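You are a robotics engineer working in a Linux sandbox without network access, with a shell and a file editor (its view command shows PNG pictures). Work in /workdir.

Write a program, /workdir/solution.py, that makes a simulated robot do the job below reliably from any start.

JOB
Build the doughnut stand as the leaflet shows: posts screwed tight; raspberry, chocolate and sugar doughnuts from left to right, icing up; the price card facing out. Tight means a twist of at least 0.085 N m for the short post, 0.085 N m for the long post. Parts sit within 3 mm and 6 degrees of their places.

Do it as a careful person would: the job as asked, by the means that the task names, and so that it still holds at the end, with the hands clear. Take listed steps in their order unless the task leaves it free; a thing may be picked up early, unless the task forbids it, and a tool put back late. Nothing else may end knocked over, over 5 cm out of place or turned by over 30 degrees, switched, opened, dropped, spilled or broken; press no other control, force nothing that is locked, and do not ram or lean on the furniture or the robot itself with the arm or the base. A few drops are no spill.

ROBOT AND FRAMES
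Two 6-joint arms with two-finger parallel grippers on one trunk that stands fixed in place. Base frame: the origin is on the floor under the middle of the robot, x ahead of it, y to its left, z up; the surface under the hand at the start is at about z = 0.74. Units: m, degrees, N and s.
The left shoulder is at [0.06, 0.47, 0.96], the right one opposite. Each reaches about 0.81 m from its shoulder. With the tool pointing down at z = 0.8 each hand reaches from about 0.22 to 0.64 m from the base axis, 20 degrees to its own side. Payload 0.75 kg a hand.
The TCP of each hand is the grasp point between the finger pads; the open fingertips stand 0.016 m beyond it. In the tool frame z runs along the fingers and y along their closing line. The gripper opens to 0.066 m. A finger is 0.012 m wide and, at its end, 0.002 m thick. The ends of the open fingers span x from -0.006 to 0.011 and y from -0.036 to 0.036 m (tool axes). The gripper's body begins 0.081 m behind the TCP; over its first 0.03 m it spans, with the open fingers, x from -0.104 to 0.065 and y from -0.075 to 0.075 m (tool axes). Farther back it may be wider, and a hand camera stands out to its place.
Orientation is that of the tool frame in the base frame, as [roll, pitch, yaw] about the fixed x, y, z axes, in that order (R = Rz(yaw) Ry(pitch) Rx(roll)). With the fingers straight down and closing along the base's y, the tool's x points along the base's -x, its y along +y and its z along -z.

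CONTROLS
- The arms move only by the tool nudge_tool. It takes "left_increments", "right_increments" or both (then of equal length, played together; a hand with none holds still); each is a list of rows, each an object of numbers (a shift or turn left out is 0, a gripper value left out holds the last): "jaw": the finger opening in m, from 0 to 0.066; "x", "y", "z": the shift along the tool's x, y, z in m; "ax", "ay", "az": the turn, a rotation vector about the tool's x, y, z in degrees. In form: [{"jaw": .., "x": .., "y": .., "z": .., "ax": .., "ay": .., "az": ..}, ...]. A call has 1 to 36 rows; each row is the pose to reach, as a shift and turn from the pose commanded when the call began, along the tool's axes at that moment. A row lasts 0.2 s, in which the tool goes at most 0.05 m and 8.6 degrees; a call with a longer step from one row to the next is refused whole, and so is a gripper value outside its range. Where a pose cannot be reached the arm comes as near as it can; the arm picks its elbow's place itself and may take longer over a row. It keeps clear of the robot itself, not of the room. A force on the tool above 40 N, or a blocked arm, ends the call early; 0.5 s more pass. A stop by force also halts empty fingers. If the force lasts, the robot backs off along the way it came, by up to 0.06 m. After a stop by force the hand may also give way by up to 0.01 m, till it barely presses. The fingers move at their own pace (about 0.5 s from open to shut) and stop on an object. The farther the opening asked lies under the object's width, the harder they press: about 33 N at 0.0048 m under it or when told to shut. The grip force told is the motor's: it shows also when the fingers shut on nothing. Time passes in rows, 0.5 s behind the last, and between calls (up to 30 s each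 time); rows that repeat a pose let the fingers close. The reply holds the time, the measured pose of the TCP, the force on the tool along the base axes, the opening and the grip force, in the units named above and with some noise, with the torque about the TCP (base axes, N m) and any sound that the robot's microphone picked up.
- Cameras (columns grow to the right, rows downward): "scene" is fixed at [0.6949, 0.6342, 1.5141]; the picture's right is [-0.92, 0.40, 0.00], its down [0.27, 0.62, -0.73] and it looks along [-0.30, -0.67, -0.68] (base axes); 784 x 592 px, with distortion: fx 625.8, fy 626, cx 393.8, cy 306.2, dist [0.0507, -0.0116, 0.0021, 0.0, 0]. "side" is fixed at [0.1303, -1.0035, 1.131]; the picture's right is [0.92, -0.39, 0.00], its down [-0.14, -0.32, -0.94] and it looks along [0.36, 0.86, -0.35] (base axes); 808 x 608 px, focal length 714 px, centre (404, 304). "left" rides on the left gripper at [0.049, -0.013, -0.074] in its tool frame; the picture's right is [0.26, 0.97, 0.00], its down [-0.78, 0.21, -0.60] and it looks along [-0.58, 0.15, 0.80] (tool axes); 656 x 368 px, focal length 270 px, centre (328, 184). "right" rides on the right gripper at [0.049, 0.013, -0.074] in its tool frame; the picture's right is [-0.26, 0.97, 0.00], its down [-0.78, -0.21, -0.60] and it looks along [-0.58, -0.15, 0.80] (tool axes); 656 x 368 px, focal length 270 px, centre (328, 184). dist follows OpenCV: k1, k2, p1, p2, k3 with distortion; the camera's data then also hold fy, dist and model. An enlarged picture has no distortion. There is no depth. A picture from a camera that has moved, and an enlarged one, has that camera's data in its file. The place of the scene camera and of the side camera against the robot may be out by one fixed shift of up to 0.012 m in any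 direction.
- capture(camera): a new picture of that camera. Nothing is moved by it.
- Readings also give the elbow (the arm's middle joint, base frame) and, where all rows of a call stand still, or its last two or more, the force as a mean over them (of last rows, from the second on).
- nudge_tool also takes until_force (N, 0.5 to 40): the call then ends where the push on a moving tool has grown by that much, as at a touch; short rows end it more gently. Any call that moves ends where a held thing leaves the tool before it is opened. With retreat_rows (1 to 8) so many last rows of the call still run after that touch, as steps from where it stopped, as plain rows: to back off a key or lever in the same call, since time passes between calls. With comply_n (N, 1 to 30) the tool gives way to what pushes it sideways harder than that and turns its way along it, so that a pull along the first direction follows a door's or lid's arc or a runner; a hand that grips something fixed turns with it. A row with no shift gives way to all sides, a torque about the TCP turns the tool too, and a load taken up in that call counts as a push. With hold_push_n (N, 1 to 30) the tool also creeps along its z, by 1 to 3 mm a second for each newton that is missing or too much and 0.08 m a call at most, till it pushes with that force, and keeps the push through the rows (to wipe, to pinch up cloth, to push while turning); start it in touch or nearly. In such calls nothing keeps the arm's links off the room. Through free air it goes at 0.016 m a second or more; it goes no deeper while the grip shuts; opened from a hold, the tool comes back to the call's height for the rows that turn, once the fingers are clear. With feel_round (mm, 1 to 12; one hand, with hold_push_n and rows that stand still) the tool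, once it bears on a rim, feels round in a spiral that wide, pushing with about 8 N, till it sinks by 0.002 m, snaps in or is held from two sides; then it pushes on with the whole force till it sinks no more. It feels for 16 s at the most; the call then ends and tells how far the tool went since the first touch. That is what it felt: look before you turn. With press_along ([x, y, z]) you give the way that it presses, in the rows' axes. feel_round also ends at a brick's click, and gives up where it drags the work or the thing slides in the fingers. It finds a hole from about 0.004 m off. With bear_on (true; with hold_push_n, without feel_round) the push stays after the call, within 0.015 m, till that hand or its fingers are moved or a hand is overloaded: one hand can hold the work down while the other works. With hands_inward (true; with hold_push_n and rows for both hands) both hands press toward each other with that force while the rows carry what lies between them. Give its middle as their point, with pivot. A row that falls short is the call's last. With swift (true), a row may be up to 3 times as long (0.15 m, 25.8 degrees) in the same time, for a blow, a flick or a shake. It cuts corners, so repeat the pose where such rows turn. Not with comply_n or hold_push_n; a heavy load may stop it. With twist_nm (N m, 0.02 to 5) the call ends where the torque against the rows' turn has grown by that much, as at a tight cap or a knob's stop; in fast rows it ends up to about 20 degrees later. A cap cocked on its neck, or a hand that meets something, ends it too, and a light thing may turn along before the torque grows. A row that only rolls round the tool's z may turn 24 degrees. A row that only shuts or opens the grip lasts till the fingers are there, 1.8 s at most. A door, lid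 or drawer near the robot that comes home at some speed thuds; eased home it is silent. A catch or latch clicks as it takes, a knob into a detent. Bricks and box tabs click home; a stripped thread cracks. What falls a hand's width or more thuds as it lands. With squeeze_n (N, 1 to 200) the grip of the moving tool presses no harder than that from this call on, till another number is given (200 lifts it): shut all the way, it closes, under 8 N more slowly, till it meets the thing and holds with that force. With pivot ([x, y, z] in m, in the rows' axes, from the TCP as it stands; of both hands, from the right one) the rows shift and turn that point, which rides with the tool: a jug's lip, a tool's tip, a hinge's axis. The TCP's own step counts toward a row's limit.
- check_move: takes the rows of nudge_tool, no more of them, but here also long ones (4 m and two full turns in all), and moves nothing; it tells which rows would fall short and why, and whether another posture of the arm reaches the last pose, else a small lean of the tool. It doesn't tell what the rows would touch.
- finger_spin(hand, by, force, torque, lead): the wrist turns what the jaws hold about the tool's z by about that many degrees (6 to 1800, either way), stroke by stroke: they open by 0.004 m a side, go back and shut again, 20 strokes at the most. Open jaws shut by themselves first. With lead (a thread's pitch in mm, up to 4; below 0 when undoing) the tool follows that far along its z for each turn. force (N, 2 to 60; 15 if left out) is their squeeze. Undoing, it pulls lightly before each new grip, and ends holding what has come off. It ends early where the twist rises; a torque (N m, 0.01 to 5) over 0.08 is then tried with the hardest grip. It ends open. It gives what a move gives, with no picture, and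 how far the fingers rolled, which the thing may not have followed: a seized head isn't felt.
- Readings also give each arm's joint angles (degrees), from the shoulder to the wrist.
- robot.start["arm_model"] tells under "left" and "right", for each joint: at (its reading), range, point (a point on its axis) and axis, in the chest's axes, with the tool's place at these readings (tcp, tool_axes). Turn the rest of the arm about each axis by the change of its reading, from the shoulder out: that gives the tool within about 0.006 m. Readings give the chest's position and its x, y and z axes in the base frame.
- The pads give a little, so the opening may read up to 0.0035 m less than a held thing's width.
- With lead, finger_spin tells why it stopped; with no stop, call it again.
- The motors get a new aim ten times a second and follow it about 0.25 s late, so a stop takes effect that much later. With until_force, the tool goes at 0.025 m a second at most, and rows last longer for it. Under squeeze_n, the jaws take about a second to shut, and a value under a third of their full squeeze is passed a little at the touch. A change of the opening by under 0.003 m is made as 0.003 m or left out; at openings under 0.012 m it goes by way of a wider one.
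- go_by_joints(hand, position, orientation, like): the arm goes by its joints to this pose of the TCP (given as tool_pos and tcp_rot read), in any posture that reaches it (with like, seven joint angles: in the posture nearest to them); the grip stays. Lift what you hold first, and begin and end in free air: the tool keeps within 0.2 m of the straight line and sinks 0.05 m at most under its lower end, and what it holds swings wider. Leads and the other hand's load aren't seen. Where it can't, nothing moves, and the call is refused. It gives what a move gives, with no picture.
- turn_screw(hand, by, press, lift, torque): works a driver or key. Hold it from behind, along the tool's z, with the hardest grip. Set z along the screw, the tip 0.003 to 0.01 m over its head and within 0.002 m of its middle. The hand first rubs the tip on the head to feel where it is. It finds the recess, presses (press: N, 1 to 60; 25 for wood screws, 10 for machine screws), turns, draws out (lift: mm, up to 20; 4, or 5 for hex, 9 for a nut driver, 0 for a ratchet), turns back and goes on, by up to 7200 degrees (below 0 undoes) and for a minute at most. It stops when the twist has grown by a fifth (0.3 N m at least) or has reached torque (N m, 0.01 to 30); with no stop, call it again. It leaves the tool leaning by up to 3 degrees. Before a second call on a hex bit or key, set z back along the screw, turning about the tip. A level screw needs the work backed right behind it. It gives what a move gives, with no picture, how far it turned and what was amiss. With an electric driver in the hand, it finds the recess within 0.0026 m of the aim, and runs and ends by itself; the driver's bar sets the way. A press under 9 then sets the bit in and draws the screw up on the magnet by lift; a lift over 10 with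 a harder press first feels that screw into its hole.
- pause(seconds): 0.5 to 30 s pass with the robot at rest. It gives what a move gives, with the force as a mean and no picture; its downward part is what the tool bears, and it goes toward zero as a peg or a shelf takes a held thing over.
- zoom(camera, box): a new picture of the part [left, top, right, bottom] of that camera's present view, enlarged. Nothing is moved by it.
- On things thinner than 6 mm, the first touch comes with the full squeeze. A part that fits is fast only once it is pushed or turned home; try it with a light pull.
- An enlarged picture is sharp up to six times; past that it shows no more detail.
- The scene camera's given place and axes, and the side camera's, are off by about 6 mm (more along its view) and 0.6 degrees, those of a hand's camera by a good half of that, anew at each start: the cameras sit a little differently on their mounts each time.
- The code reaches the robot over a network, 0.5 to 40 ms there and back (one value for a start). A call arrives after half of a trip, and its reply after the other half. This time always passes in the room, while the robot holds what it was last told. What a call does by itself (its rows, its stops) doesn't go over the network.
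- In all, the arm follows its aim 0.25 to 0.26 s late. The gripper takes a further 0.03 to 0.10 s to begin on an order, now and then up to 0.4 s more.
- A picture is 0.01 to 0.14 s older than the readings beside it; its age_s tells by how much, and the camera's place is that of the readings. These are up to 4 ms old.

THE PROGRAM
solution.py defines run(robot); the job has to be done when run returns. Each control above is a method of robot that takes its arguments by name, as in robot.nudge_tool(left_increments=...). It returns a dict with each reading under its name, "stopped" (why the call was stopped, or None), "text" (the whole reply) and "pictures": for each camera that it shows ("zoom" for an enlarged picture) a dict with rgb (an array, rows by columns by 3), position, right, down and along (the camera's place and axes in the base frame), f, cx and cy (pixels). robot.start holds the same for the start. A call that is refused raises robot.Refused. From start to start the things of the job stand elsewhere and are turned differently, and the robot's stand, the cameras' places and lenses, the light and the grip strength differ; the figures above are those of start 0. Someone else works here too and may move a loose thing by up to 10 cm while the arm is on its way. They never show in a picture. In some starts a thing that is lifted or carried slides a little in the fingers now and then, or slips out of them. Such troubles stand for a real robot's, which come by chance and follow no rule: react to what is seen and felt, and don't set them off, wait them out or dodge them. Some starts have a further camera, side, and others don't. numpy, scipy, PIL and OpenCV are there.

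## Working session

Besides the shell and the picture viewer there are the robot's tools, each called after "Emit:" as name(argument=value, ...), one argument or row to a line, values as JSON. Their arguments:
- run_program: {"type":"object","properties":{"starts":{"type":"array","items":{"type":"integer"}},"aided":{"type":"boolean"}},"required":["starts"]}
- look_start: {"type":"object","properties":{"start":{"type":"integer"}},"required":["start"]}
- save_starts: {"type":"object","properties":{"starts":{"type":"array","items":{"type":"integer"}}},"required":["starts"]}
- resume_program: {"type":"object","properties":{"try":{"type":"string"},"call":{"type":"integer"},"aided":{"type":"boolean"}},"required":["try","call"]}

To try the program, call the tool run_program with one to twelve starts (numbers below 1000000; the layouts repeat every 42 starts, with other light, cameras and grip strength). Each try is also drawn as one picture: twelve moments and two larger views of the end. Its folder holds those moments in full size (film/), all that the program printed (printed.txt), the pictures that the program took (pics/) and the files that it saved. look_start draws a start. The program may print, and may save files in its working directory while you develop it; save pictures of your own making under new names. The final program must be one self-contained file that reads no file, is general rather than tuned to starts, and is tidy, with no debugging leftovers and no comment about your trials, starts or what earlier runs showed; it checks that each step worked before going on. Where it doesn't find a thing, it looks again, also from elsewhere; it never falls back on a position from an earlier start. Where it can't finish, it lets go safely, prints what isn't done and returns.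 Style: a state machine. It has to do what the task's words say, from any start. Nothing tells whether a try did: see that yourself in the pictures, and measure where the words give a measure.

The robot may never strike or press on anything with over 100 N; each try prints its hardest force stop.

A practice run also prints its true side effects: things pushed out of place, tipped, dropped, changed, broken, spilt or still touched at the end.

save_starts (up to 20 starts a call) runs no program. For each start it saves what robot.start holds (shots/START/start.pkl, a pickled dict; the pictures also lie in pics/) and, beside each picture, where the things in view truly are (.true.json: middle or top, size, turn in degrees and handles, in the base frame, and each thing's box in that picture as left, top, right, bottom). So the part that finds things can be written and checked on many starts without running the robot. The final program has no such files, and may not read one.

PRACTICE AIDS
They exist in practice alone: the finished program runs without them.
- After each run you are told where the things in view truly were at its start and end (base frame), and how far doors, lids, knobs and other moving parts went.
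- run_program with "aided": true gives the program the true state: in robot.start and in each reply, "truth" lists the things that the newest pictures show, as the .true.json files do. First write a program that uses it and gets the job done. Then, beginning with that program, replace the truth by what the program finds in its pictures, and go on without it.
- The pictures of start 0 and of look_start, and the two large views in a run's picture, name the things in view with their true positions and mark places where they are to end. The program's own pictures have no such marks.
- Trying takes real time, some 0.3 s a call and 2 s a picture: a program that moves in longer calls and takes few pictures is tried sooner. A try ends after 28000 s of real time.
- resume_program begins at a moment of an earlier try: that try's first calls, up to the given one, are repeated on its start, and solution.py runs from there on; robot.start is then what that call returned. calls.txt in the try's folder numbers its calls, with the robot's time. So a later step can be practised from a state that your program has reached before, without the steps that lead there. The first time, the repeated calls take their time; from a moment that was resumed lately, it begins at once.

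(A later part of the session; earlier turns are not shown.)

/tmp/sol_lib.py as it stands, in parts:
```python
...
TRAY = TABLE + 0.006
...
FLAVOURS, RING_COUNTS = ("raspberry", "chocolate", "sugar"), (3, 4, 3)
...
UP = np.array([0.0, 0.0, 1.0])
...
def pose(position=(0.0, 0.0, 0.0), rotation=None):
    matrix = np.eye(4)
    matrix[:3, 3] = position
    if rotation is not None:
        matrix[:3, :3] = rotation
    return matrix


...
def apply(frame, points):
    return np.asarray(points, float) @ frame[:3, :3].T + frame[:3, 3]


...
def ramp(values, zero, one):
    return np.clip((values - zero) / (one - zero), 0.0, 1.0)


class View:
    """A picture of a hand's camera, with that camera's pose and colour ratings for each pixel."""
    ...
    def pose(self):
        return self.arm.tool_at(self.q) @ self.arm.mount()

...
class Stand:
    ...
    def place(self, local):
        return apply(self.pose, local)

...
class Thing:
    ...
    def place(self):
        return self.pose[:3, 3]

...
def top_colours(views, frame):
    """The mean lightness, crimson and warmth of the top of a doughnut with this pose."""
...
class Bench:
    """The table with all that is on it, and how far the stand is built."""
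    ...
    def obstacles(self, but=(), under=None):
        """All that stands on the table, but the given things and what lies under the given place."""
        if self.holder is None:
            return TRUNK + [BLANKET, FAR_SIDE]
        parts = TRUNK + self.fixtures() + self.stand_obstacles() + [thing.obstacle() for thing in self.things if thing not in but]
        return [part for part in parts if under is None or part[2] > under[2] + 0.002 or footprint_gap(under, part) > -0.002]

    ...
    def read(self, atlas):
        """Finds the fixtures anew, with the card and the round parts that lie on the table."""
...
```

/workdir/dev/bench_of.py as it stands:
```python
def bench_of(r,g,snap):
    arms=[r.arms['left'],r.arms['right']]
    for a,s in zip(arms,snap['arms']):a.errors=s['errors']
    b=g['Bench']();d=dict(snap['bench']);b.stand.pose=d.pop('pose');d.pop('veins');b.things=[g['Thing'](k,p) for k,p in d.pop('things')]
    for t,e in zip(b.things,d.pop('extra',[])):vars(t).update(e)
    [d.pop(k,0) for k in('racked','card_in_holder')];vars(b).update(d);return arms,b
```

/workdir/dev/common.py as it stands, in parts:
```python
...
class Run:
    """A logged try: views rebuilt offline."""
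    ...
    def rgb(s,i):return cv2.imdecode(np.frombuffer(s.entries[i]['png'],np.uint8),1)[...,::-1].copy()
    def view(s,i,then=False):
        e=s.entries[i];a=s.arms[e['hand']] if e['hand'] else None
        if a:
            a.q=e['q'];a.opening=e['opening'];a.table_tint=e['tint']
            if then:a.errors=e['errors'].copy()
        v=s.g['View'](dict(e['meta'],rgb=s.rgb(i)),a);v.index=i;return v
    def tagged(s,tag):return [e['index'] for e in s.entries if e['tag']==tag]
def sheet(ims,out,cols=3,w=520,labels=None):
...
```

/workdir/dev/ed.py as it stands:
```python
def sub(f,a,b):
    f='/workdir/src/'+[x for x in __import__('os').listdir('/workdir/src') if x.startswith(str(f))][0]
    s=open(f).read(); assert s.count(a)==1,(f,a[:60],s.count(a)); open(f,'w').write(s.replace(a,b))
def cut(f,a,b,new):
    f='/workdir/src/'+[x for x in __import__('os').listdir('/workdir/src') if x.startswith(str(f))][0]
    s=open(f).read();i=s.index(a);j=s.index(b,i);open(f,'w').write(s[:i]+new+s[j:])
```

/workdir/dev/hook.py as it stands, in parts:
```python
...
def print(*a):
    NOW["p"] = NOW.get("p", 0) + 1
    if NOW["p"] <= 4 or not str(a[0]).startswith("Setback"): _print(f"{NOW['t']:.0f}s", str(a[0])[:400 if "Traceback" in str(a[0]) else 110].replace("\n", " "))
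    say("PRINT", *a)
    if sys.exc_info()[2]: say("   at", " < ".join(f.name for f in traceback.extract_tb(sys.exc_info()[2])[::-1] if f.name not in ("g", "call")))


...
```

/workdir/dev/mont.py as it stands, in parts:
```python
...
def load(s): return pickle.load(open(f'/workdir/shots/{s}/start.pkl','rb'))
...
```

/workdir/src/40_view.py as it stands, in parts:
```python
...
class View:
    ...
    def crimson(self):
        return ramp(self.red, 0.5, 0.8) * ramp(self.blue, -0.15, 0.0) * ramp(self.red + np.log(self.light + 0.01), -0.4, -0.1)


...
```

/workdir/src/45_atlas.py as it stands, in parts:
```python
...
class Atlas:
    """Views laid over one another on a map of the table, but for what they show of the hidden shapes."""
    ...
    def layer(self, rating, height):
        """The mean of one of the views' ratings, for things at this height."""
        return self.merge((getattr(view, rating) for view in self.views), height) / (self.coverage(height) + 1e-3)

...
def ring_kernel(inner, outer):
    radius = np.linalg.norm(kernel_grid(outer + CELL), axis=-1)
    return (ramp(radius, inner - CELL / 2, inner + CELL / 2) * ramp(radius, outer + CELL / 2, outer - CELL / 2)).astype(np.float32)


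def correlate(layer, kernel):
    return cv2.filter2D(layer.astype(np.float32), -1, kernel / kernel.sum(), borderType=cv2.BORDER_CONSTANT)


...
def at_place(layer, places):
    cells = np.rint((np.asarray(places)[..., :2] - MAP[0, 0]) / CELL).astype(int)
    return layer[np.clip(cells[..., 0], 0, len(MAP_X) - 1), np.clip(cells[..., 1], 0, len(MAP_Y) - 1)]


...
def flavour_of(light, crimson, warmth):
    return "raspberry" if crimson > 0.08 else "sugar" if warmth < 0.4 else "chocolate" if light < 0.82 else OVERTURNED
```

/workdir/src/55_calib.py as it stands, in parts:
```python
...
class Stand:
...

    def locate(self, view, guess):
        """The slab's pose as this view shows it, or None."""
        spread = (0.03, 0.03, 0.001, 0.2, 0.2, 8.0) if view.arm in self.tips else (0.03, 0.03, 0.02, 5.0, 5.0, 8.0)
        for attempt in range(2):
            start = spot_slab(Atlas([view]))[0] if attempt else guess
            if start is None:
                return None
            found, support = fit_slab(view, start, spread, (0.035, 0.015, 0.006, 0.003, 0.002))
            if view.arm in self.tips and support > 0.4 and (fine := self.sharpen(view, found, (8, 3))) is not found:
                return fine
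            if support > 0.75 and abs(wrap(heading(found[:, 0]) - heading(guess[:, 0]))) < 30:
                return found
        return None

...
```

```bash
cd /workdir/dev && cat > t95.py <<'EOF'
from t52 import *
import glob
np.set_printoptions(precision=2)
View.c2=property(lambda s:ramp(s.red,0.3,0.6)*ramp(s.blue,-0.15,0.0)*ramp(s.red+np.log(s.light+0.01),-0.4,-0.1))
View.c3=property(lambda s:ramp(s.red,0.2,0.4)*ramp(s.blue+0.15*s.red,-0.12,0.0)*ramp(s.red+np.log(s.light+0.01),-0.3,0.0))
for path in sorted(sum((glob.glob(f'/workdir/runs/{a}*') for a in sys.argv[1:]),[])):
    try:r=Run(path,globals())
    except Exception as e:continue
    ns=[e for e in r.notes if e['what']=='bench' and e['views']]
    if not ns:continue
    n=ns[0];views=[r.view(i) for i in n['views']];atlas=Atlas(views)
    truth={}
    for e in r.log:
        if e is n:break
        if e['kind']=='call':
            for t in e['truth'] or []:
                if 'mini' in t['name']:truth[t['name'],tuple(np.round(t['centre'],2))]=t
    b=Bench();b.stand.pose=n['pose'];b.read(atlas)
    body=ring_kernel(0.013,0.025);L=[correlate(atlas.layer(k,TRAY+0.017),body) for k in('crimson','c2','c3','light','warmth')]
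    res={f:[] for f in FLAVOURS}
    for t in b.things:
        if t.is_ring:
            d,x=min(((np.linalg.norm(t.place[:2]-x['centre'][:2]),x) for x in truth.values()),key=lambda p:p[0])
            res[x['name'].split()[1]].append([at_place(l,t.place) for l in L])
    print(path.split('/')[-1][4:],'R',np.min(res['raspberry'],0)[:3],'C',np.max(res['chocolate'],0)[:4],np.min(res['chocolate'],0)[4].round(2),'S',np.max(res['sugar'],0)[[0,1,2,4]])
EOF
python3 t95.py 045 041 037 036
```

```text
start14 R [0.17 0.34 0.54] C [-0.   0.   0.   0.6] 0.6 S [0.   0.   0.   0.25]
start17 R [0.34 0.5  0.63] C [0.   0.   0.   0.61] 0.57 S [0.   0.   0.   0.25]
start24 R [0.21 0.41 0.57] C [0.   0.   0.   0.58] 0.62 S [0.   0.   0.   0.24]
start25 R [0.25 0.4  0.54] C [0.   0.   0.01 0.61] 0.59 S [0.   0.   0.   0.22]
start27 R [0.18 0.33 0.51] C [0.   0.   0.   0.57] 0.61 S [0.   0.   0.   0.24]
start29 R [0.22 0.39 0.57] C [0.   0.   0.   0.59] 0.61 S [-0.    0.    0.    0.24]
start1 R [0.3  0.48 0.63] C [0.  0.  0.  0.6] 0.65 S [0.   0.   0.   0.24]
start12 R [0.27 0.42 0.57] C [0.  0.  0.  0.6] 0.58 S [0.   0.   0.   0.25]
start13 R [0.21 0.37 0.53] C [0.   0.   0.   0.63] 0.6 S [0.   0.   0.   0.23]
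start18 R [0.21 0.39 0.55] C [0.   0.   0.   0.61] 0.6 S [0.   0.   0.   0.24]
start19 R [0.18 0.33 0.5 ] C [0.   0.   0.01 0.61] 0.61 S [0.   0.   0.   0.26]
start2 R [0.21 0.38 0.54] C [0.   0.   0.   0.62] 0.6 S [0.   0.   0.   0.23]
start23 R [0.15 0.33 0.5 ] C [0.   0.   0.   0.64] 0.57 S [0.   0.   0.   0.18]
start27 R [0.17 0.33 0.51] C [0.   0.   0.   0.57] 0.61 S [0.   0.   0.   0.24]
start50 R [0.21 0.38 0.55] C [0.   0.   0.01 0.67] 0.59 S [0.   0.   0.   0.21]
start51 R [0.24 0.39 0.52] C [0.   0.   0.01 0.63] 0.55 S [0.   0.   0.   0.18]
start52 R [0.2  0.36 0.54] C [-0.   0.   0.   0.6] 0.64 S [0.   0.   0.   0.24]
start63 R [0.24 0.41 0.57] C [0.  0.  0.  0.6] 0.59 S [0.   0.   0.   0.26]
start102 R [0.25 0.42 0.57] C [0.  0.  0.  0.6] 0.6 S [0.   0.   0.   0.25]
start42 R [0.08 0.2  0.28] C [0.   0.   0.   0.61] 0.56 S [ 0.   -0.   -0.    0.05]
start50 R [0.21 0.38 0.55] C [0.   0.   0.01 0.67] 0.59 S [0.   0.   0.   0.21]
start56 R [0.15 0.27 0.39] C [0.   0.   0.   0.61] 0.59 S [0.   0.   0.   0.16]
start60 R [0.16 0.31 0.47] C [0.   0.   0.01 0.64] 0.61 S [0.  0.  0.  0.2]
start64 R [0.24 0.39 0.54] C [0.   0.   0.   0.57] 0.58 S [0.   0.   0.   0.24]
start70 R [0.16 0.33 0.5 ] C [0.  0.  0.  0.6] 0.59 S [0.   0.   0.   0.23]
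start90 R [0.2  0.33 0.48] C [0.   0.   0.   0.59] 0.58 S [0.   0.   0.   0.24]
```

```bash
cd /workdir/dev && cat > t96.py <<'EOF'
from t52 import *
import glob,re
np.set_printoptions(precision=2)
c1=View.crimson
c3=property(lambda s:ramp(s.red,0.2,0.4)*ramp(s.blue+0.15*s.red,-0.12,0.0)*ramp(s.red+np.log(s.light+0.01),-0.3,0.0))
for path in sorted(sum((glob.glob(f'/workdir/runs/{a}*') for a in sys.argv[1:]),[])):
    try:r=Run(path,globals())
    except Exception as e:continue
    groups={};truth=None
    for e in r.log:
        if e['kind']=='call' and e['truth']:truth=e['truth']
        if e['kind']=='note' and e['what']=='fit' and e.get('tag')=='study' and e['thing']!='disc' and 'post' not in e['thing']:
            k=tuple(e['views'])
            if k not in groups or e['support']>groups[k][0]['support']:groups[k]=(e,truth)
    for k,(e,truth) in groups.items():
        if e['support']<0.45:continue
        m=apply(e['found'],0.0105*UP)
        d,x=min(((np.linalg.norm(m-x['centre']),x) for x in truth if 'mini' in x['name']),key=lambda p:p[0])
        if d>0.02 or x.get('tilt',0)<15:continue
        vs=[r.view(i) for i in k]
        View.crimson=c1;a=top_colours(vs,e['found']);View.crimson=c3;b=top_colours(vs,e['found'])
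        print(path.split('/')[-1],x['name'],x['tilt'],a,'c3 %.2f'%b[1])
EOF
python3 t96.py 038 039 040 037
```

```text
039_start14 mini raspberry doughnut 180 [1.34 0.   0.59] c3 0.00
040_start3 mini sugar doughnut 180 [1.42 0.   0.28] c3 0.00
040_start3 mini sugar doughnut 180 [1.42 0.   0.29] c3 0.00
040_start3 mini raspberry doughnut 180 [1.3  0.   0.61] c3 0.00
040_start3 mini raspberry doughnut 180 [1.08 0.   0.59] c3 0.00
040_start3 mini raspberry doughnut 180 [1.15 0.   0.58] c3 0.00
040_start3 mini chocolate doughnut 180 [1.2  0.   0.64] c3 0.00
040_start3 mini chocolate doughnut 180 [1.28 0.   0.64] c3 0.00
040_start9 mini sugar doughnut 180 [1.57 0.   0.29] c3 0.00
040_start9 mini sugar doughnut 180 [1.58 0.   0.29] c3 0.00
040_start9 mini raspberry doughnut 180 [1.1  0.   0.57] c3 0.00
```

```bash
cd /workdir/dev && cat > e.py <<'EOF'
from ed import *
sub(40,'''        return ramp(self.red, 0.5, 0.8) * ramp(self.blue, -0.15, 0.0) * ramp(self.red + np.log(self.light + 0.01), -0.4, -0.1)
''','''        return (ramp(self.red, 0.2, 0.4) * ramp(self.blue + 0.15 * self.red, -0.12, 0.0)
                * ramp(self.red + np.log(self.light + 0.01), -0.3, 0.0))
''')
sub(45,'if crimson > 0.08 else','if crimson > 0.12 else')
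EOF
python3 e.py; grep -n "crimson" ../src/*.py | cut -c1-140; grep "stack\|retaken" ../runs/045_start42/trace.txt | cut -c1-100 | sed -n 14,60p; grep -n -B6 "stack 1 4" ../runs/045_start42/trace.txt | cut -c1-150 | head -30
```

```text
../src/40_view.py:118:    def crimson(self):
../src/45_atlas.py:169:    colours = [correlate(atlas.layer(rating, middle + 0.004), body) for rating in ("light", "crimson", "warmth")]
../src/45_atlas.py:185:def flavour_of(light, crimson, warmth):
../src/45_atlas.py:186:    return "raspberry" if crimson > 0.12 else "sugar" if warmth < 0.4 else "chocolate" if light < 0.82 else OVERTURNE
../src/58_things.py:161:    """The mean lightness, crimson and warmth of the top of a doughnut with this pose."""
../src/58_things.py:165:        samples.append([view.sample(rating * view.open, pixels).sum() for rating in (view.light, view.crimson, view.
../src/58_things.py:175:    light, crimson, warmth = top_colours([view], found)
../src/58_things.py:178:    return support, max(1, round((found[2, 3] - foot[2, 3]) / RING_HEIGHT) + 1), Thing(flavour_of(light, crimson, wa
1636s c1012 v228    stack 1 1 chocolate [0.9 1.2] true [0.6 3.8]
1653s c1022 v230    retaken True right tilt 20 0.0486
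1666s c1030 v231    stack 1 1 chocolate [1.6 0.1] true [2.6 1.8]
1706s c1053 v237    stack 1 2 chocolate [ 0.5 -2.2] true [ 0.6 -0.2]
1725s c1062 v239    retaken True right tilt 10 0.0475
1737s c1069 v240    stack 1 2 chocolate [0.2 1. ] true [0.6 2.8]
1775s c1090 v246    stack 1 3 chocolate [-1.6 -0.4] true [-1.4  0.8]
1792s c1098 v248    retaken True right tilt 10 0.0471
1802s c1104 v249    stack 1 3 chocolate [0.8 0.2] true [0.6 1.8]
1841s c1125 v255    stack 1 4 chocolate [-0.3 -1.8] true [-0.4 -0.2]
1857s c1133 v257    retaken True right tilt 10 0.0468
1872s c1144 v259    stack 1 4 chocolate [ 0.1 -1.6] true [0.6 0.8]
1890s c1154 v261    retaken True right tilt 10 0.0471
1900s c1159 v262    stack 1 4 chocolate [1.5 0.8] true [1.6 2.8]
2013s c1223 v291    stack 0 3 raspberry [-0.5  0.4] true [-0.4 -0.4]
2018s c1225 v292    stack 1 4 chocolate [2.2 1.8] true [1.6 2.8]
2022s c1227 v293    stack 2 0 None None true None
2139s c1292 v322    stack 0 3 raspberry [-0.4 -0.3] true [-0.4 -0.4]
2146s c1297 v324    stack 1 4 chocolate [1.3 0. ] true [1.6 2.8]
2155s c1300 v325    stack 2 0 None None true None
2272s c1365 v354    stack 0 3 raspberry [-0.6 -0.1] true [-0.4 -0.4]
2275s c1367 v355    stack 1 4 chocolate [1.4 1.2] true [1.6 2.8]
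2289s c1373 v357    stack 2 0 None None true None
2406s c1438 v386    stack 0 3 raspberry [-0.7 -0.4] true [-0.4 -0.4]
2409s c1440 v387    stack 1 4 chocolate [1.4 0.9] true [1.6 2.8]
2419s c1443 v388    stack 2 0 None None true None
2537s c1508 v417    stack 0 3 raspberry [-0.6 -0.3] true [-0.4 -0.4]
2540s c1510 v418    stack 1 4 chocolate [1.7 0.8] true [1.6 2.8]
2549s c1513 v419    stack 2 0 None None true None
2668s c1578 v448    stack 0 3 raspberry [-0.8 -0.2] true [-0.4 -0.4]
2671s c1580 v449    stack 1 4 chocolate [1.7 0.8] true [1.6 2.8]
2685s c1586 v451    stack 2 0 None None true None
2799s c1651 v480    stack 0 3 raspberry [-0.5 -0.2] true [-0.4 -0.4]
2802s c1653 v481    stack 1 4 chocolate [1.5 1. ] true [1.6 2.8]
2812s c1656 v482    stack 2 0 None None true None
2929s c1721 v511    stack 0 3 raspberry [-0.8 -0.3] true [-0.4 -0.4]
2932s c1723 v512    stack 1 4 chocolate [1.5 0.9] true [1.6 2.8]
2942s c1726 v513    stack 2 0 None None true None
367-1824s c1115 v253    outlines s0.42 [-0.3  0.9 -1.1 -0. ]
368-1826s c1117 v254    veins 0 [0. 0. 0. 0.]
369-1826s c1117 v254    outlines s0.97 [-0.2 -0.  -1.5  0. ]
370-1835s c1123 v254 == call 1123 CENTRE
371-1841s c1125 v255    veins 0 [0. 0. 0. 0.]
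372-1841s c1125 v255    outlines s0.83 [-0.3 -0.4 -1.5 -0. ]
373:1841s c1125 v255    stack 1 4 chocolate [-0.3 -1.8] true [-0.4 -0.2]
--
377-1849s c1129 v257    outlines s0.88 [-0.1  0.4 -1.3 -0. ]
378-1857s c1133 v257    retaken True right tilt 10 0.0468
379-1869s c1141 v258    veins 0 [0. 0. 0. 0.]
380-1869s c1141 v258    outlines s0.77 [-0.5 -0.6 -1.1 -0.1]
381-1870s c1143 v259    veins 0 [0. 0. 0. 0.]
382-1870s c1143 v259    outlines s0.84 [-0.2  0.  -1.  -0.1]
383:1872s c1144 v259    stack 1 4 chocolate [ 0.1 -1.6] true [0.6 0.8]
--
385-1878s c1146 v260    outlines s0.55 [-0.3  0.7 -1.3 -0.1]
386-1880s c1148 v261    veins 0 [0. 0. 0. 0.]
387-1880s c1148 v261    outlines s0.87 [ 0.2  0.5 -1.5  0.1]
388-1890s c1154 v261    retaken True right tilt 10 0.0471
389-1900s c1159 v262    veins 0 [0. 0. 0. 0.]
390-1900s c1159 v262    outlines s0.83 [-0.2 -0.6 -1.3 -0. ]
391:1900s c1159 v262    stack 1 4 chocolate [1.5 0.8] true [1.6 2.8]
--
400-2004s c1221 v290 seek overturned doughnut []
401-2004s c1221 v290 seek overturned doughnut []
402-2004s c1221 v290 seek overturned doughnut []
403-2013s c1223 v291    veins 59 [ 0.3  0.   0.8 -0.1]
404-2013s c1223 v291    stack 0 3 raspberry [-0.5  0.4] true [-0.4 -0.4]
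405-2018s c1225 v292    veins 36 [ 0.7  0.6  0.7 -0.1]
```

```bash
cd /workdir && for r in runs/045*; do echo $r $(grep -c "veins" $r/trace.txt) $(grep -c "veins [0-7] " $r/trace.txt) "stack-by-outline:" $(grep -B1 "   stack" $r/trace.txt | grep -c outlines) of $(grep -c "   stack" $r/trace.txt); done; sed -n '/^def plan_overhead/,/^def /p;/^def unseen_marble/,/^def /p;/^def plan_glance/,/^def /p' src/65_plan.py
```

```text
runs/045_start102 45 0 stack-by-outline: 0 of 14
runs/045_start42 99 79 stack-by-outline: 37 of 44
runs/045_start50 75 18 stack-by-outline: 0 of 18
runs/045_start56 79 1 stack-by-outline: 0 of 34
runs/045_start60 56 0 stack-by-outline: 0 of 14
runs/045_start64 51 2 stack-by-outline: 0 of 18
runs/045_start70 52 7 stack-by-outline: 0 of 18
runs/045_start90 45 0 stack-by-outline: 0 of 15
def unseen_marble(arm, tool, stand):
    """The share of the marble that the hand's camera misses from this tool pose."""
    local = apply(inverse(tool @ arm.mount()), stand.place(SLAB_SPOTS))
    return np.mean(np.any(np.abs(local[:, :2]) * HAND_FOCAL > local[:, 2:] * HAND_PICTURE / 2, axis=1))


def plan_glance(arm, bench):
def plan_glance(arm, bench):
    """A tool pose close to the present one from which more of the marble shows."""
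    obstacles = bench.obstacles()
    tools = [shifted(arm.tool, (x, y, 0.03)) @ pose(rotation=rot_y(tilt))
             for x in (-0.03, 0.0, 0.03) for y in (-0.03, 0.0, 0.03) for tilt in (0, 10)]
    return cheapest((awkwardness(arm, [tool], arm.opening, obstacles) + 30 * unseen_marble(arm, tool, bench.stand), tool)
                    for tool in tools if clearance(apply(tool, moving_points(arm)), obstacles) > 0.01)[1]


def plan_put(arm, bench, thing, held, target, hover, on_stand=True, caution=1.0):
def plan_overhead(arms, bench, eye, working):
    """Up to four unlike ways (arm and tool pose) to look down from this place; first that of the arm at work."""
    obstacles, ways = bench.obstacles(), []

    def option(arm, rotation):
        tool = pose(eye - rotation @ arm.mount()[:3, 3], rotation)
        cost = awkwardness(arm, [tool], WIDE_OPEN, obstacles) + 3 * unseen_marble(arm, tool, bench.stand)
        return cost + 4 * (arm is not working), (arm, tool)

    options = [option(arm, tool_rotation(azimuth, tilt)) for arm in arms for azimuth in range(0, 360, 15) for tilt in (-17, -24, -31)]
    while len(ways) < 4 and (way := cheapest(options)[1]) is not None:
        ways.append(way)
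        options = [(cost + 5 * (arm is way[0]), (arm, tool)) for cost, (arm, tool) in options
                   if arm is not way[0] or tool[:3, 1] @ way[1][:3, 1] < 0.6]
    return ways


def plan_regrip(arms, bench, ring, working):
```

```bash
cd /workdir/dev && cat > t97.py <<'EOF'
import pickle,glob,numpy as np
for p in sorted(glob.glob('/workdir/runs/045*')):
    L=pickle.load(open(p+'/log.pkl','rb'));n=[e for e in L if e['kind']=='note' and e['what']=='bench'][0]
    print(p[-12:],{h:(round(float(np.nanstd(v)),4),round(float(np.mean(np.abs(v)>0.02)),2)) for h,v in n['veins'].items()})
EOF
python3 t97.py; grep -n "unseen_marble" ../src/*.py | cut -c1-190
```

```text
045_start102 {'left': (0.047, 0.43), 'right': (0.061, 0.46)}
/045_start42 {'left': (0.0532, 0.45), 'right': (0.0092, 0.01)}
/045_start50 {'left': (0.0277, 0.2), 'right': (0.0508, 0.44)}
/045_start56 {'left': (0.0492, 0.43), 'right': (0.0515, 0.42)}
/045_start60 {'left': (0.0598, 0.46), 'right': (0.0415, 0.41)}
/045_start64 {'left': (0.0373, 0.32), 'right': (0.0525, 0.44)}
/045_start70 {'left': (0.0344, 0.31), 'right': (0.044, 0.42)}
/045_start90 {'left': (0.058, 0.46), 'right': (0.052, 0.44)}
../src/65_plan.py:43:def unseen_marble(arm, tool, stand):
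../src/65_plan.py:54:    return cheapest((awkwardness(arm, [tool], arm.opening, obstacles) + 30 * unseen_marble(arm, tool, bench.stand), tool)
../src/65_plan.py:68:        unseen = unseen_marble(arm, above, bench.stand) if on_stand else 0.0
../src/65_plan.py:118:        cost = awkwardness(arm, [tool], WIDE_OPEN, obstacles) + 3 * unseen_marble(arm, tool, bench.stand)
../src/65_plan.py:136:        cost = awkwardness(arm, tools, WIDE_OPEN, obstacles, 0.6) + 3 * unseen_marble(arm, tools[-1], bench.stand)
../src/70_skills.py:416:        above = cheapest((awkwardness(arm, [tool], arm.jaw, obstacles) + 6 * unseen_marble(arm, tool, self.stand), tool)
```

```bash
cd /workdir/dev && cat > e.py <<'EOF'
from ed import *
sub(55,'''    def locate(self, view, guess):''','''    def dazzles(self, arm):
        """Whether the marble is so bright to this hand's camera that its veins are lost."""
        return np.nanstd(self.veins[arm.hand]) < 0.018

    def locate(self, view, guess):''')
sub(65,'''    obstacles, ways = bench.obstacles(), []

    def option(arm, rotation):
        tool = pose(eye''','''    obstacles, ways = bench.obstacles(), []
    handicaps = {arm: 4 * (arm is not working) + 12 * bench.stand.dazzles(arm) for arm in arms}

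    def option(arm, rotation):
        tool = pose(eye''')
sub(65,'''        return cost + 4 * (arm is not working), (arm, tool)

    options''','''        return cost + handicaps[arm], (arm, tool)

    options''')
EOF
python3 e.py; cat > t98.py <<'EOF'
from t52 import *
ims=[];labs=[]
for name in sys.argv[1:]:
    r=Run(name,globals());t=r.tagged('inspect');print(t)
    for i in t[:3]:ims.append(r.rgb(i));labs.append(f'{name} {i}')
sheet(ims,'a.png',3,560,labs)
EOF
python3 t98.py 045_start64 045_start90 045_start50; sed -n '/^def viewpoint/,/^def /p;/^def tool_seeing/,/^def /p' ../src/*.py
```

```text
[]
[]
[]
def tool_seeing(arm, target, distance, rotation, row=110):
    """The tool pose with this rotation from which the target shows in the given row, midway across."""
    ray = np.array([0.0, (row - 184) / 270, 1.0])
    return pose(target - rotation @ apply(arm.mount(), distance * ray / np.linalg.norm(ray)), rotation)


def viewpoint(arm, target, distance, obstacles, turn=0.0, least_tilt=-10):
def viewpoint(arm, target, distance, obstacles, turn=0.0, least_tilt=-10):
    """Joints from which the hand's camera looks at the target as steeply as it can; None if it cannot."""
    for tilt in range(least_tilt, 51, 10):
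        tool = tool_seeing(arm, target, distance, tool_rotation(arm.bearing(target), tilt) @ rot_z(turn))
        q = arm.joints_for(tool)
        if q is not None and q[4] > 12 and clearance(apply(tool, moving_points(arm)), obstacles) > 0.02:
            return q
    return None


# ---------------------------------------------------------------- pictures
TABLE_TINT = np.array([-0.16, -0.08])   # log(red / green) and log(blue / green) of the table in white light


def picture_pose(picture):Traceback (most recent call last):
  File "/workdir/dev/t98.py", line 6, in <module>
    sheet(ims,'a.png',3,560,labs)
    ~~~~~^^^^^^^^^^^^^^^^^^^^^^^^
  File "/workdir/dev/common.py", line 44, in sheet
    cv2.imwrite('/workdir/out/'+out,np.vstack(rows))
                                    ~~~~~~~~~^^^^^^
    return _nx.concatenate(arrs, 0, dtype=dtype, casting=casting)
           ~~~~~~~~~~~~~~~^^^^^^^^^^^^^^^^^^^^^^^^^^^^^^^^^^^^^^^
ValueError: need at least one array to concatenate
```

View /workdir/out/a.png

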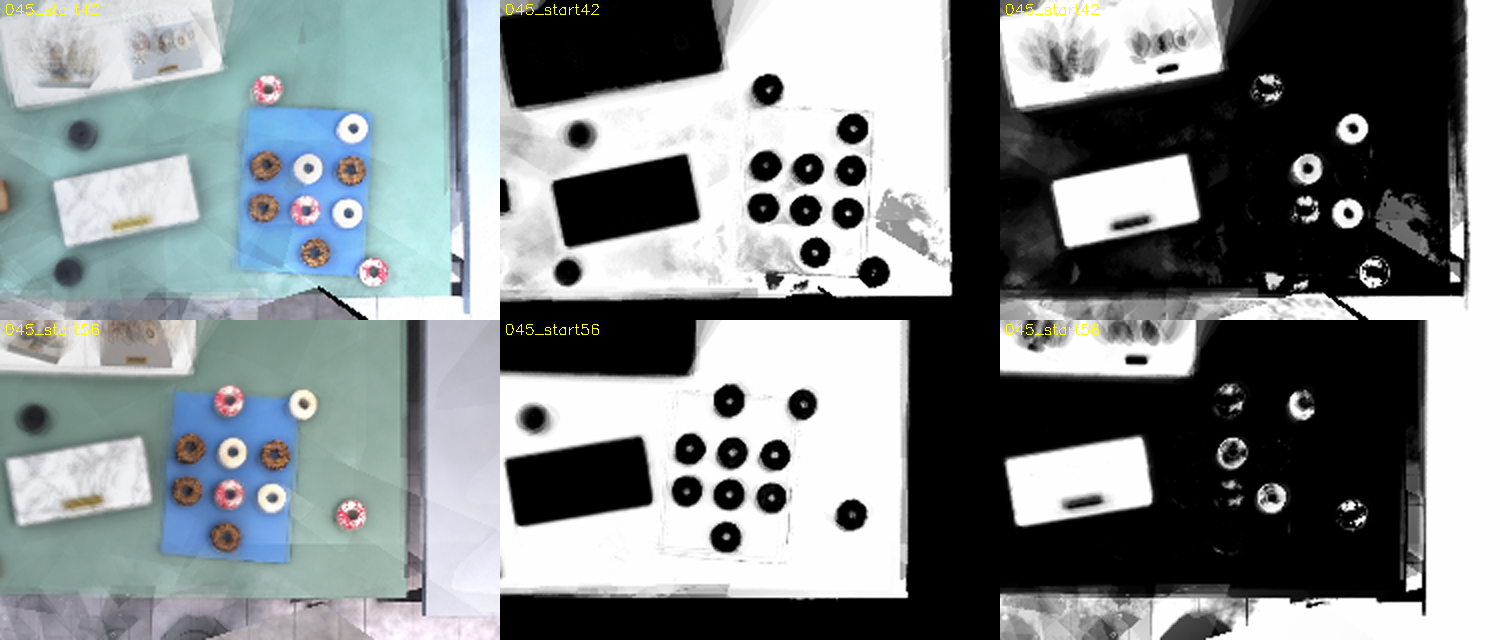

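```bash
cd /workdir/dev && cat > t98.py <<'EOF'
from t52 import *
ims=[];labs=[]
for name in sys.argv[1:]:
    r=Run(name,globals());n=len(r.entries)
    for i in range(n-6,n-3):ims.append(r.rgb(i));labs.append(f'{name} {i}')
sheet(ims,'a.png',3,520,labs)
EOF
python3 t98.py 045_start64 045_start90 045_start50
```

```text
(no output)
```

View /workdir/out/a.png

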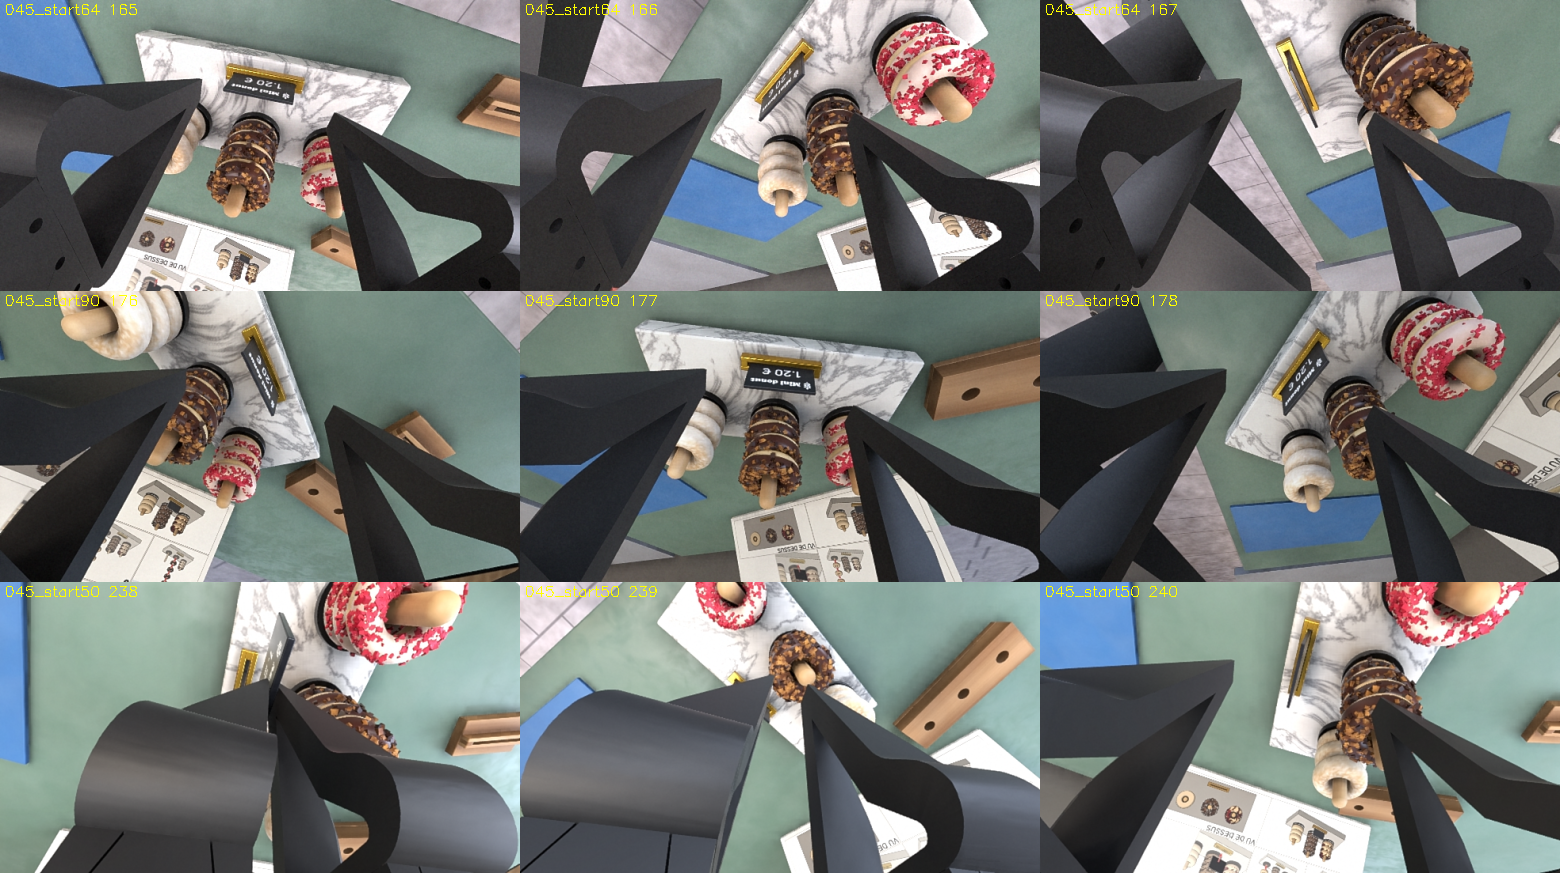

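```bash
cd /workdir && cat dev/resume.py dev/build.py; python3 - <<'EOF'
import pickle
L=pickle.load(open('/workdir/runs/045_start64/log.pkl','rb'));C=[e for e in L if e['kind']=='call']
for n in (915,925,941):
    c=C[n-1];print(c['kw']['right_increments'][-1],{k:v for k,v in c['kw'].items() if 'incr' not in k},c['reply']['right_tcp_rot'],c['reply']['right_grip_force'])
EOF
sed -n 922,927p runs/045_start64/calls.txt | cut -c1-200
```

```text
# resume.py RUN CALL [experiments]: builds solution.py that goes on from the last snapshot at or before CALL
import sys,pickle,zlib,base64,glob;sys.path.insert(0,'/workdir/dev')
import numpy as np
from common import source
def build(snap,names):
    blob=base64.b64encode(zlib.compress(pickle.dumps(snap))).decode()
    s=source()+open('/workdir/dev/hook.py').read()+f'\nimport zlib,base64\nSNAP=pickle.loads(zlib.decompress(base64.b64decode("{blob}")))\n'+''.join(open(f'/workdir/dev/{a}.py').read() for a in names)
    compile(s,'solution.py','exec');open('/workdir/solution.py','w').write(s);print('resume at call',snap['call'],snap.get('state'),len(s)//1000,'kB')
if __name__=='__main__':
    log=pickle.load(open(sorted(glob.glob(f'/workdir/runs/{sys.argv[1]}*'))[-1]+'/log.pkl','rb'))
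    snap=[e for e in log if e.get('what')=='snap' and e['call']<=int(sys.argv[2])][-1]
    v=[e for e in log if e.get('what')=='bench'][-1]['veins'];v=v if isinstance(v,dict) else dict(left=v,right=v)
    snap['bench']['veins']={h:x.astype(np.float16) for h,x in v.items()}
    build(snap,sys.argv[3:])
import sys;sys.path.insert(0,'/workdir/dev')
from common import source
s=source()
if len(sys.argv)>1:
    s+=open('/workdir/dev/hook.py').read()+''.join(open(f'/workdir/dev/{a}.py').read() for a in sys.argv[1:])
else: s=s.rstrip()+'\n'
compile(s,'solution.py','exec');open('/workdir/solution.py','w').write(s);print(len(s.splitlines()),'lines')
{'x': -0.002665048106541501, 'y': 0.002658196645950961, 'z': -0.0028404509393110677, 'ax': 0.20856026486440368, 'ay': -0.5470102228186017, 'az': -0.5551049356157647, 'jaw': 0.0} {'squeeze_n': 3.0} [-176.6, 0.5, -116.3] 0.9
{'x': -0.0033365717885721347, 'y': -0.0023730374859846637, 'z': -0.010885137624290775, 'ax': 0.5781360811707646, 'ay': -1.203095182149846, 'az': -0.013584910489660613, 'jaw': 0.0} {'squeeze_n': 3.0} [-176.5, 0.9, -116.4] 1.7
{'x': -0.003552133006953395, 'y': -0.001613335054173437, 'z': -0.010349987199408495, 'ax': 0.21366822295030835, 'ay': -1.174666403883605, 'az': -0.04243364921455542, 'jaw': 0.0} {'squeeze_n': 3.0} [-176.4, 0.5, -116.3] 1.5
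922 1402.9 s capture
923 1405.0 s nudge_tool
924 1406.5 s nudge_tool
925 1409.4 s nudge_tool
926 1410.3 s nudge_tool
927 1411.0 s nudge_tool
```

```bash
cd /workdir && cp solution.py /tmp/dev_solution.py && cat > solution.py <<'EOF'
import numpy as np
def show(tag, r):
    print(tag, np.round(np.array(r["right_tool_pos"]) * 1e3, 1), round(r["right_opening"] * 1e3, 1), r["right_grip_force"],
          sorted([(round(x["centre"][2] * 1e3), round(x["centre"][0] * 1e3), round(x["centre"][1] * 1e3), x.get("tilt"), x["yaw"]) for x in r.get("truth") or [] if "sugar" in x["name"]]))
def run(robot):
    row = {'x': -0.0033365717885721347, 'y': -0.0023730374859846637, 'z': -0.010885137624290775, 'ax': 0.5781360811707646, 'ay': -1.203095182149846, 'az': -0.013584910489660613, 'jaw': 0.066}
    show("start", robot.start)
    show("rest", robot.nudge_tool(right_increments=[row] * 2, squeeze_n=3.0))
    for jaw in (0.062, 0.058, 0.054, 0.050, 0.046):
        show(jaw, robot.nudge_tool(right_increments=[{"jaw": jaw}] * 3, squeeze_n=3.0))
        for cam in ("scene", "side"):
            try:
                p = robot.start["pictures"].get(cam) or robot.capture(camera=cam)["pictures"][cam]
                v = np.array([0.396, -0.04, 0.82]) - p["position"]
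                u = [p["cx"] + p["f"] * (v @ p["right"]) / (v @ p["along"]), p["cy"] + p["f"] * (v @ p["down"]) / (v @ p["along"])]
                if jaw in (0.058, 0.046): robot.zoom(camera=cam, box=[int(u[0] - 50), int(u[1] - 40), int(u[0] + 50), int(u[1] + 40)])
            except Exception as e: pass
EOF
```

```text
(no output)
```

Emit:
resume_program(
  try="045_start64",
  call=924,
  aided=true,
)

```text
start 64: the program ran to its end; ended at 1415 s after 20 calls; force stops 0; side effects: mini sugar is still touched; picture: runs/046_start64/film.png
truly, at the start (base frame, m): marble stand base middle [0.402, 0.065, 0.762], turned -76.0 degrees; price card middle [0.276, 0.28, 0.775], turned -86.0 degrees; slate disc middle [0.444, 0.265, 0.744], turned -170.0 degrees; mini raspberry doughnut middle [0.418, -0.294, 0.756], turned 103.0 degrees; mini raspberry doughnut middle [0.573, -0.213, 0.756], turned -54.0 degrees; mini raspberry doughnut middle [0.335, -0.418, 0.756], turned 45.0 degrees; slate disc middle [0.306, 0.476, 0.744], turned 38.0 degrees; mini chocolate doughnut middle [0.331, -0.292, 0.756], turned -89.0 degrees; mini chocolate doughnut middle [0.481, -0.192, 0.756], turned 11.0 degrees; mini chocolate doughnut middle [0.52, -0.358, 0.756], turned 78.0 degrees; mini chocolate doughnut middle [0.398, -0.211, 0.756], turned 145.0 degrees; slate disc middle [0.603, 0.136, 0.744], turned -25.0 degrees; mini sugar doughnut middle [0.437, -0.377, 0.756], turned -148.0 degrees; mini sugar doughnut middle [0.648, -0.367, 0.755], turned -102.0 degrees; mini sugar doughnut middle [0.501, -0.275, 0.756], turned -14.0 degrees; short post middle [0.607, 0.303, 0.79], turned -103.0 degrees
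truly, at the end (base frame, m): marble stand base middle [0.364, 0.041, 0.762], turned -83.0 degrees; price card middle [0.276, 0.28, 0.775], turned -86.0 degrees; slate disc middle [0.375, 0.129, 0.772], turned 167.0 degrees; mini raspberry doughnut middle [0.376, 0.127, 0.808], turned 161.0 degrees; mini raspberry doughnut middle [0.376, 0.127, 0.829], turned 47.0 degrees; mini raspberry doughnut middle [0.376, 0.127, 0.787], turned 151.0 degrees; slate disc middle [0.386, 0.043, 0.772], turned 15.0 degrees; mini chocolate doughnut middle [0.387, 0.043, 0.85], turned -116.0 degrees; mini chocolate doughnut middle [0.385, 0.043, 0.808], turned 10.0 degrees; mini chocolate doughnut middle [0.385, 0.043, 0.787], turned 126.0 degrees; mini chocolate doughnut middle [0.384, 0.043, 0.829], turned 164.0 degrees; slate disc middle [0.396, -0.04, 0.772], turned -98.0 degrees; mini sugar doughnut middle [0.396, -0.042, 0.808], turned -79.0 degrees; mini sugar doughnut middle [0.395, -0.044, 0.83], turned -49.0 degrees; mini sugar doughnut middle [0.395, -0.04, 0.787], turned 33.0 degrees; short post middle [0.375, 0.128, 0.819], turned -155.0 degrees
start [395.1 -35.  839.3] 66.1 0.0 [(787, 395, -40, 0, 33.0), (808, 396, -42, 0, -79.0), (829, 394, -44, 0, -50.0)]
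rest [395.2 -35.2 839.3] 66.1 0.1 [(787, 395, -40, 0, 33.0), (808, 396, -42, 0, -79.0), (829, 394, -44, 0, -50.0)]
0.062 [395.2 -35.2 839.4] 63.1 0.1 [(787, 395, -40, 0, 33.0), (808, 396, -42, 0, -79.0), (829, 394, -44, 0, -50.0)]
0.058 [395.2 -35.2 839.5] 58.9 0.1 [(787, 395, -40, 0, 33.0), (808, 396, -42, 0, -79.0), (829, 394, -44, 0, -50.0)]
0.054 [395.2 -35.1 839.6] 55.1 0.1 [(787, 395, -40, 0, 33.0), (808, 396, -42, 0, -79.0), (829, 394, -44, 0, -50.0)]
0.05 [395.2 -35.1 839.7] 50.2 1.5 [(787, 395, -40, 0, 33.0), (808, 396, -42, 0, -79.0), (830, 395, -44, 0, -49.0)]
0.046 [395.4 -35.2 839.8] 49.8 1.2 [(787, 395, -40, 0, 33.0), (808, 396, -42, 0, -79.0), (830, 395, -44, 0, -49.0)]
```

```bash
cd /workdir && cat > solution.py <<'EOF'
import numpy as np
def show(tag, r):
    print(tag, np.round(np.array(r["right_tool_pos"]) * 1e3, 1), round(r["right_opening"] * 1e3, 1), r["right_grip_force"],
          sorted([(round(x["centre"][2] * 1e3), round(x["centre"][0] * 1e3), round(x["centre"][1] * 1e3), x.get("tilt"), x["yaw"]) for x in r.get("truth") or [] if "sugar" in x["name"]]))
def run(robot):
    row = {'x': -0.0033365717885721347, 'y': -0.0023730374859846637, 'z': -0.010885137624290775, 'ax': 0.5781360811707646, 'ay': -1.203095182149846, 'az': -0.013584910489660613, 'jaw': 0.0}
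    show("shut", robot.nudge_tool(right_increments=[row] * 9, squeeze_n=3.0))
    for k in range(6):
        show("open", robot.nudge_tool(right_increments=[{"jaw": 0.066}] * 4, squeeze_n=3.0))
        show("shut", robot.nudge_tool(right_increments=[{"jaw": 0.0}] * 9, squeeze_n=3.0))
EOF
```

```text
(no output)
```

Emit:
resume_program(
  try="045_start64",
  call=924,
  aided=true,
)

```text
start 64: the program ran to its end; ended at 1440 s after 13 calls; force stops 0; side effects: mini sugar is still touched; picture: runs/047_start64/film.png
truly, at the start (base frame, m): marble stand base middle [0.402, 0.065, 0.762], turned -76.0 degrees; price card middle [0.276, 0.28, 0.775], turned -86.0 degrees; slate disc middle [0.444, 0.265, 0.744], turned -170.0 degrees; mini raspberry doughnut middle [0.418, -0.294, 0.756], turned 103.0 degrees; mini raspberry doughnut middle [0.573, -0.213, 0.756], turned -54.0 degrees; mini raspberry doughnut middle [0.335, -0.418, 0.756], turned 45.0 degrees; slate disc middle [0.306, 0.476, 0.744], turned 38.0 degrees; mini chocolate doughnut middle [0.331, -0.292, 0.756], turned -89.0 degrees; mini chocolate doughnut middle [0.481, -0.192, 0.756], turned 11.0 degrees; mini chocolate doughnut middle [0.52, -0.358, 0.756], turned 78.0 degrees; mini chocolate doughnut middle [0.398, -0.211, 0.756], turned 145.0 degrees; slate disc middle [0.603, 0.136, 0.744], turned -25.0 degrees; mini sugar doughnut middle [0.437, -0.377, 0.756], turned -148.0 degrees; mini sugar doughnut middle [0.648, -0.367, 0.755], turned -102.0 degrees; mini sugar doughnut middle [0.501, -0.275, 0.756], turned -14.0 degrees; short post middle [0.607, 0.303, 0.79], turned -103.0 degrees
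truly, at the end (base frame, m): marble stand base middle [0.364, 0.041, 0.762], turned -83.0 degrees; price card middle [0.276, 0.28, 0.775], turned -86.0 degrees; slate disc middle [0.375, 0.129, 0.772], turned 167.0 degrees; mini raspberry doughnut middle [0.376, 0.127, 0.808], turned 161.0 degrees; mini raspberry doughnut middle [0.376, 0.127, 0.829], turned 47.0 degrees; mini raspberry doughnut middle [0.376, 0.127, 0.787], turned 151.0 degrees; slate disc middle [0.386, 0.043, 0.772], turned 15.0 degrees; mini chocolate doughnut middle [0.387, 0.043, 0.85], turned -116.0 degrees; mini chocolate doughnut middle [0.385, 0.043, 0.808], turned 10.0 degrees; mini chocolate doughnut middle [0.385, 0.043, 0.787], turned 126.0 degrees; mini chocolate doughnut middle [0.384, 0.043, 0.829], turned 164.0 degrees; slate disc middle [0.396, -0.04, 0.772], turned -98.0 degrees; mini sugar doughnut middle [0.396, -0.042, 0.808], turned -79.0 degrees; mini sugar doughnut middle [0.396, -0.042, 0.83], turned -48.0 degrees; mini sugar doughnut middle [0.395, -0.04, 0.787], turned 33.0 degrees; short post middle [0.375, 0.128, 0.819], turned -155.0 degrees
shut [395.  -35.8 839.4] 47.1 9.1 [(787, 395, -40, 0, 33.0), (808, 396, -42, 0, -79.0), (830, 395, -44, 0, -49.0)]
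open [395.  -35.6 839.7] 65.7 0.1 [(787, 395, -40, 0, 33.0), (808, 396, -42, 0, -79.0), (829, 395, -44, 0, -49.0)]
shut [395.  -35.5 840.3] 47.1 3.8 [(787, 395, -40, 0, 33.0), (808, 396, -42, 0, -79.0), (830, 395, -44, 0, -48.0)]
open [395.1 -35.2 840.4] 66.1 0.0 [(787, 395, -40, 0, 33.0), (808, 396, -42, 0, -79.0), (829, 395, -44, 0, -48.0)]
shut [395.8 -35.  840.4] 46.0 9.1 [(787, 395, -40, 0, 33.0), (808, 396, -42, 0, -79.0), (830, 395, -44, 0, -48.0)]
open [395.9 -34.8 840.4] 65.7 0.0 [(787, 395, -40, 0, 33.0), (808, 396, -42, 0, -79.0), (829, 395, -44, 0, -48.0)]
shut [395.2 -35.6 840.5] 46.7 3.5 [(787, 395, -40, 0, 33.0), (808, 396, -42, 0, -79.0), (830, 395, -44, 0, -48.0)]
open [395.3 -35.4 840.8] 65.7 0.1 [(787, 395, -40, 0, 33.0), (808, 396, -42, 0, -79.0), (829, 395, -44, 0, -48.0)]
shut [395.6 -33.8 840.6] 48.3 2.3 [(787, 395, -40, 0, 33.0), (808, 396, -42, 0, -79.0), (829, 395, -42, 0, -48.0)]
open [395.3 -34.6 840.8] 66.1 0.0 [(787, 395, -40, 0, 33.0), (808, 396, -42, 0, -79.0), (829, 395, -42, 0, -48.0)]
shut [395.2 -34.7 841. ] 48.6 2.5 [(787, 395, -40, 0, 33.0), (808, 396, -42, 0, -79.0), (830, 395, -42, 0, -48.0)]
open [395.9 -33.9 841.1] 65.7 0.0 [(787, 395, -40, 0, 33.0), (808, 396, -42, 0, -79.0), (829, 395, -42, 0, -48.0)]
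shut [396.  -34.4 841.5] 47.1 3.6 [(787, 395, -40, 0, 33.0), (808, 396, -42, 0, -79.0), (830, 396, -42, 0, -48.0)]
```

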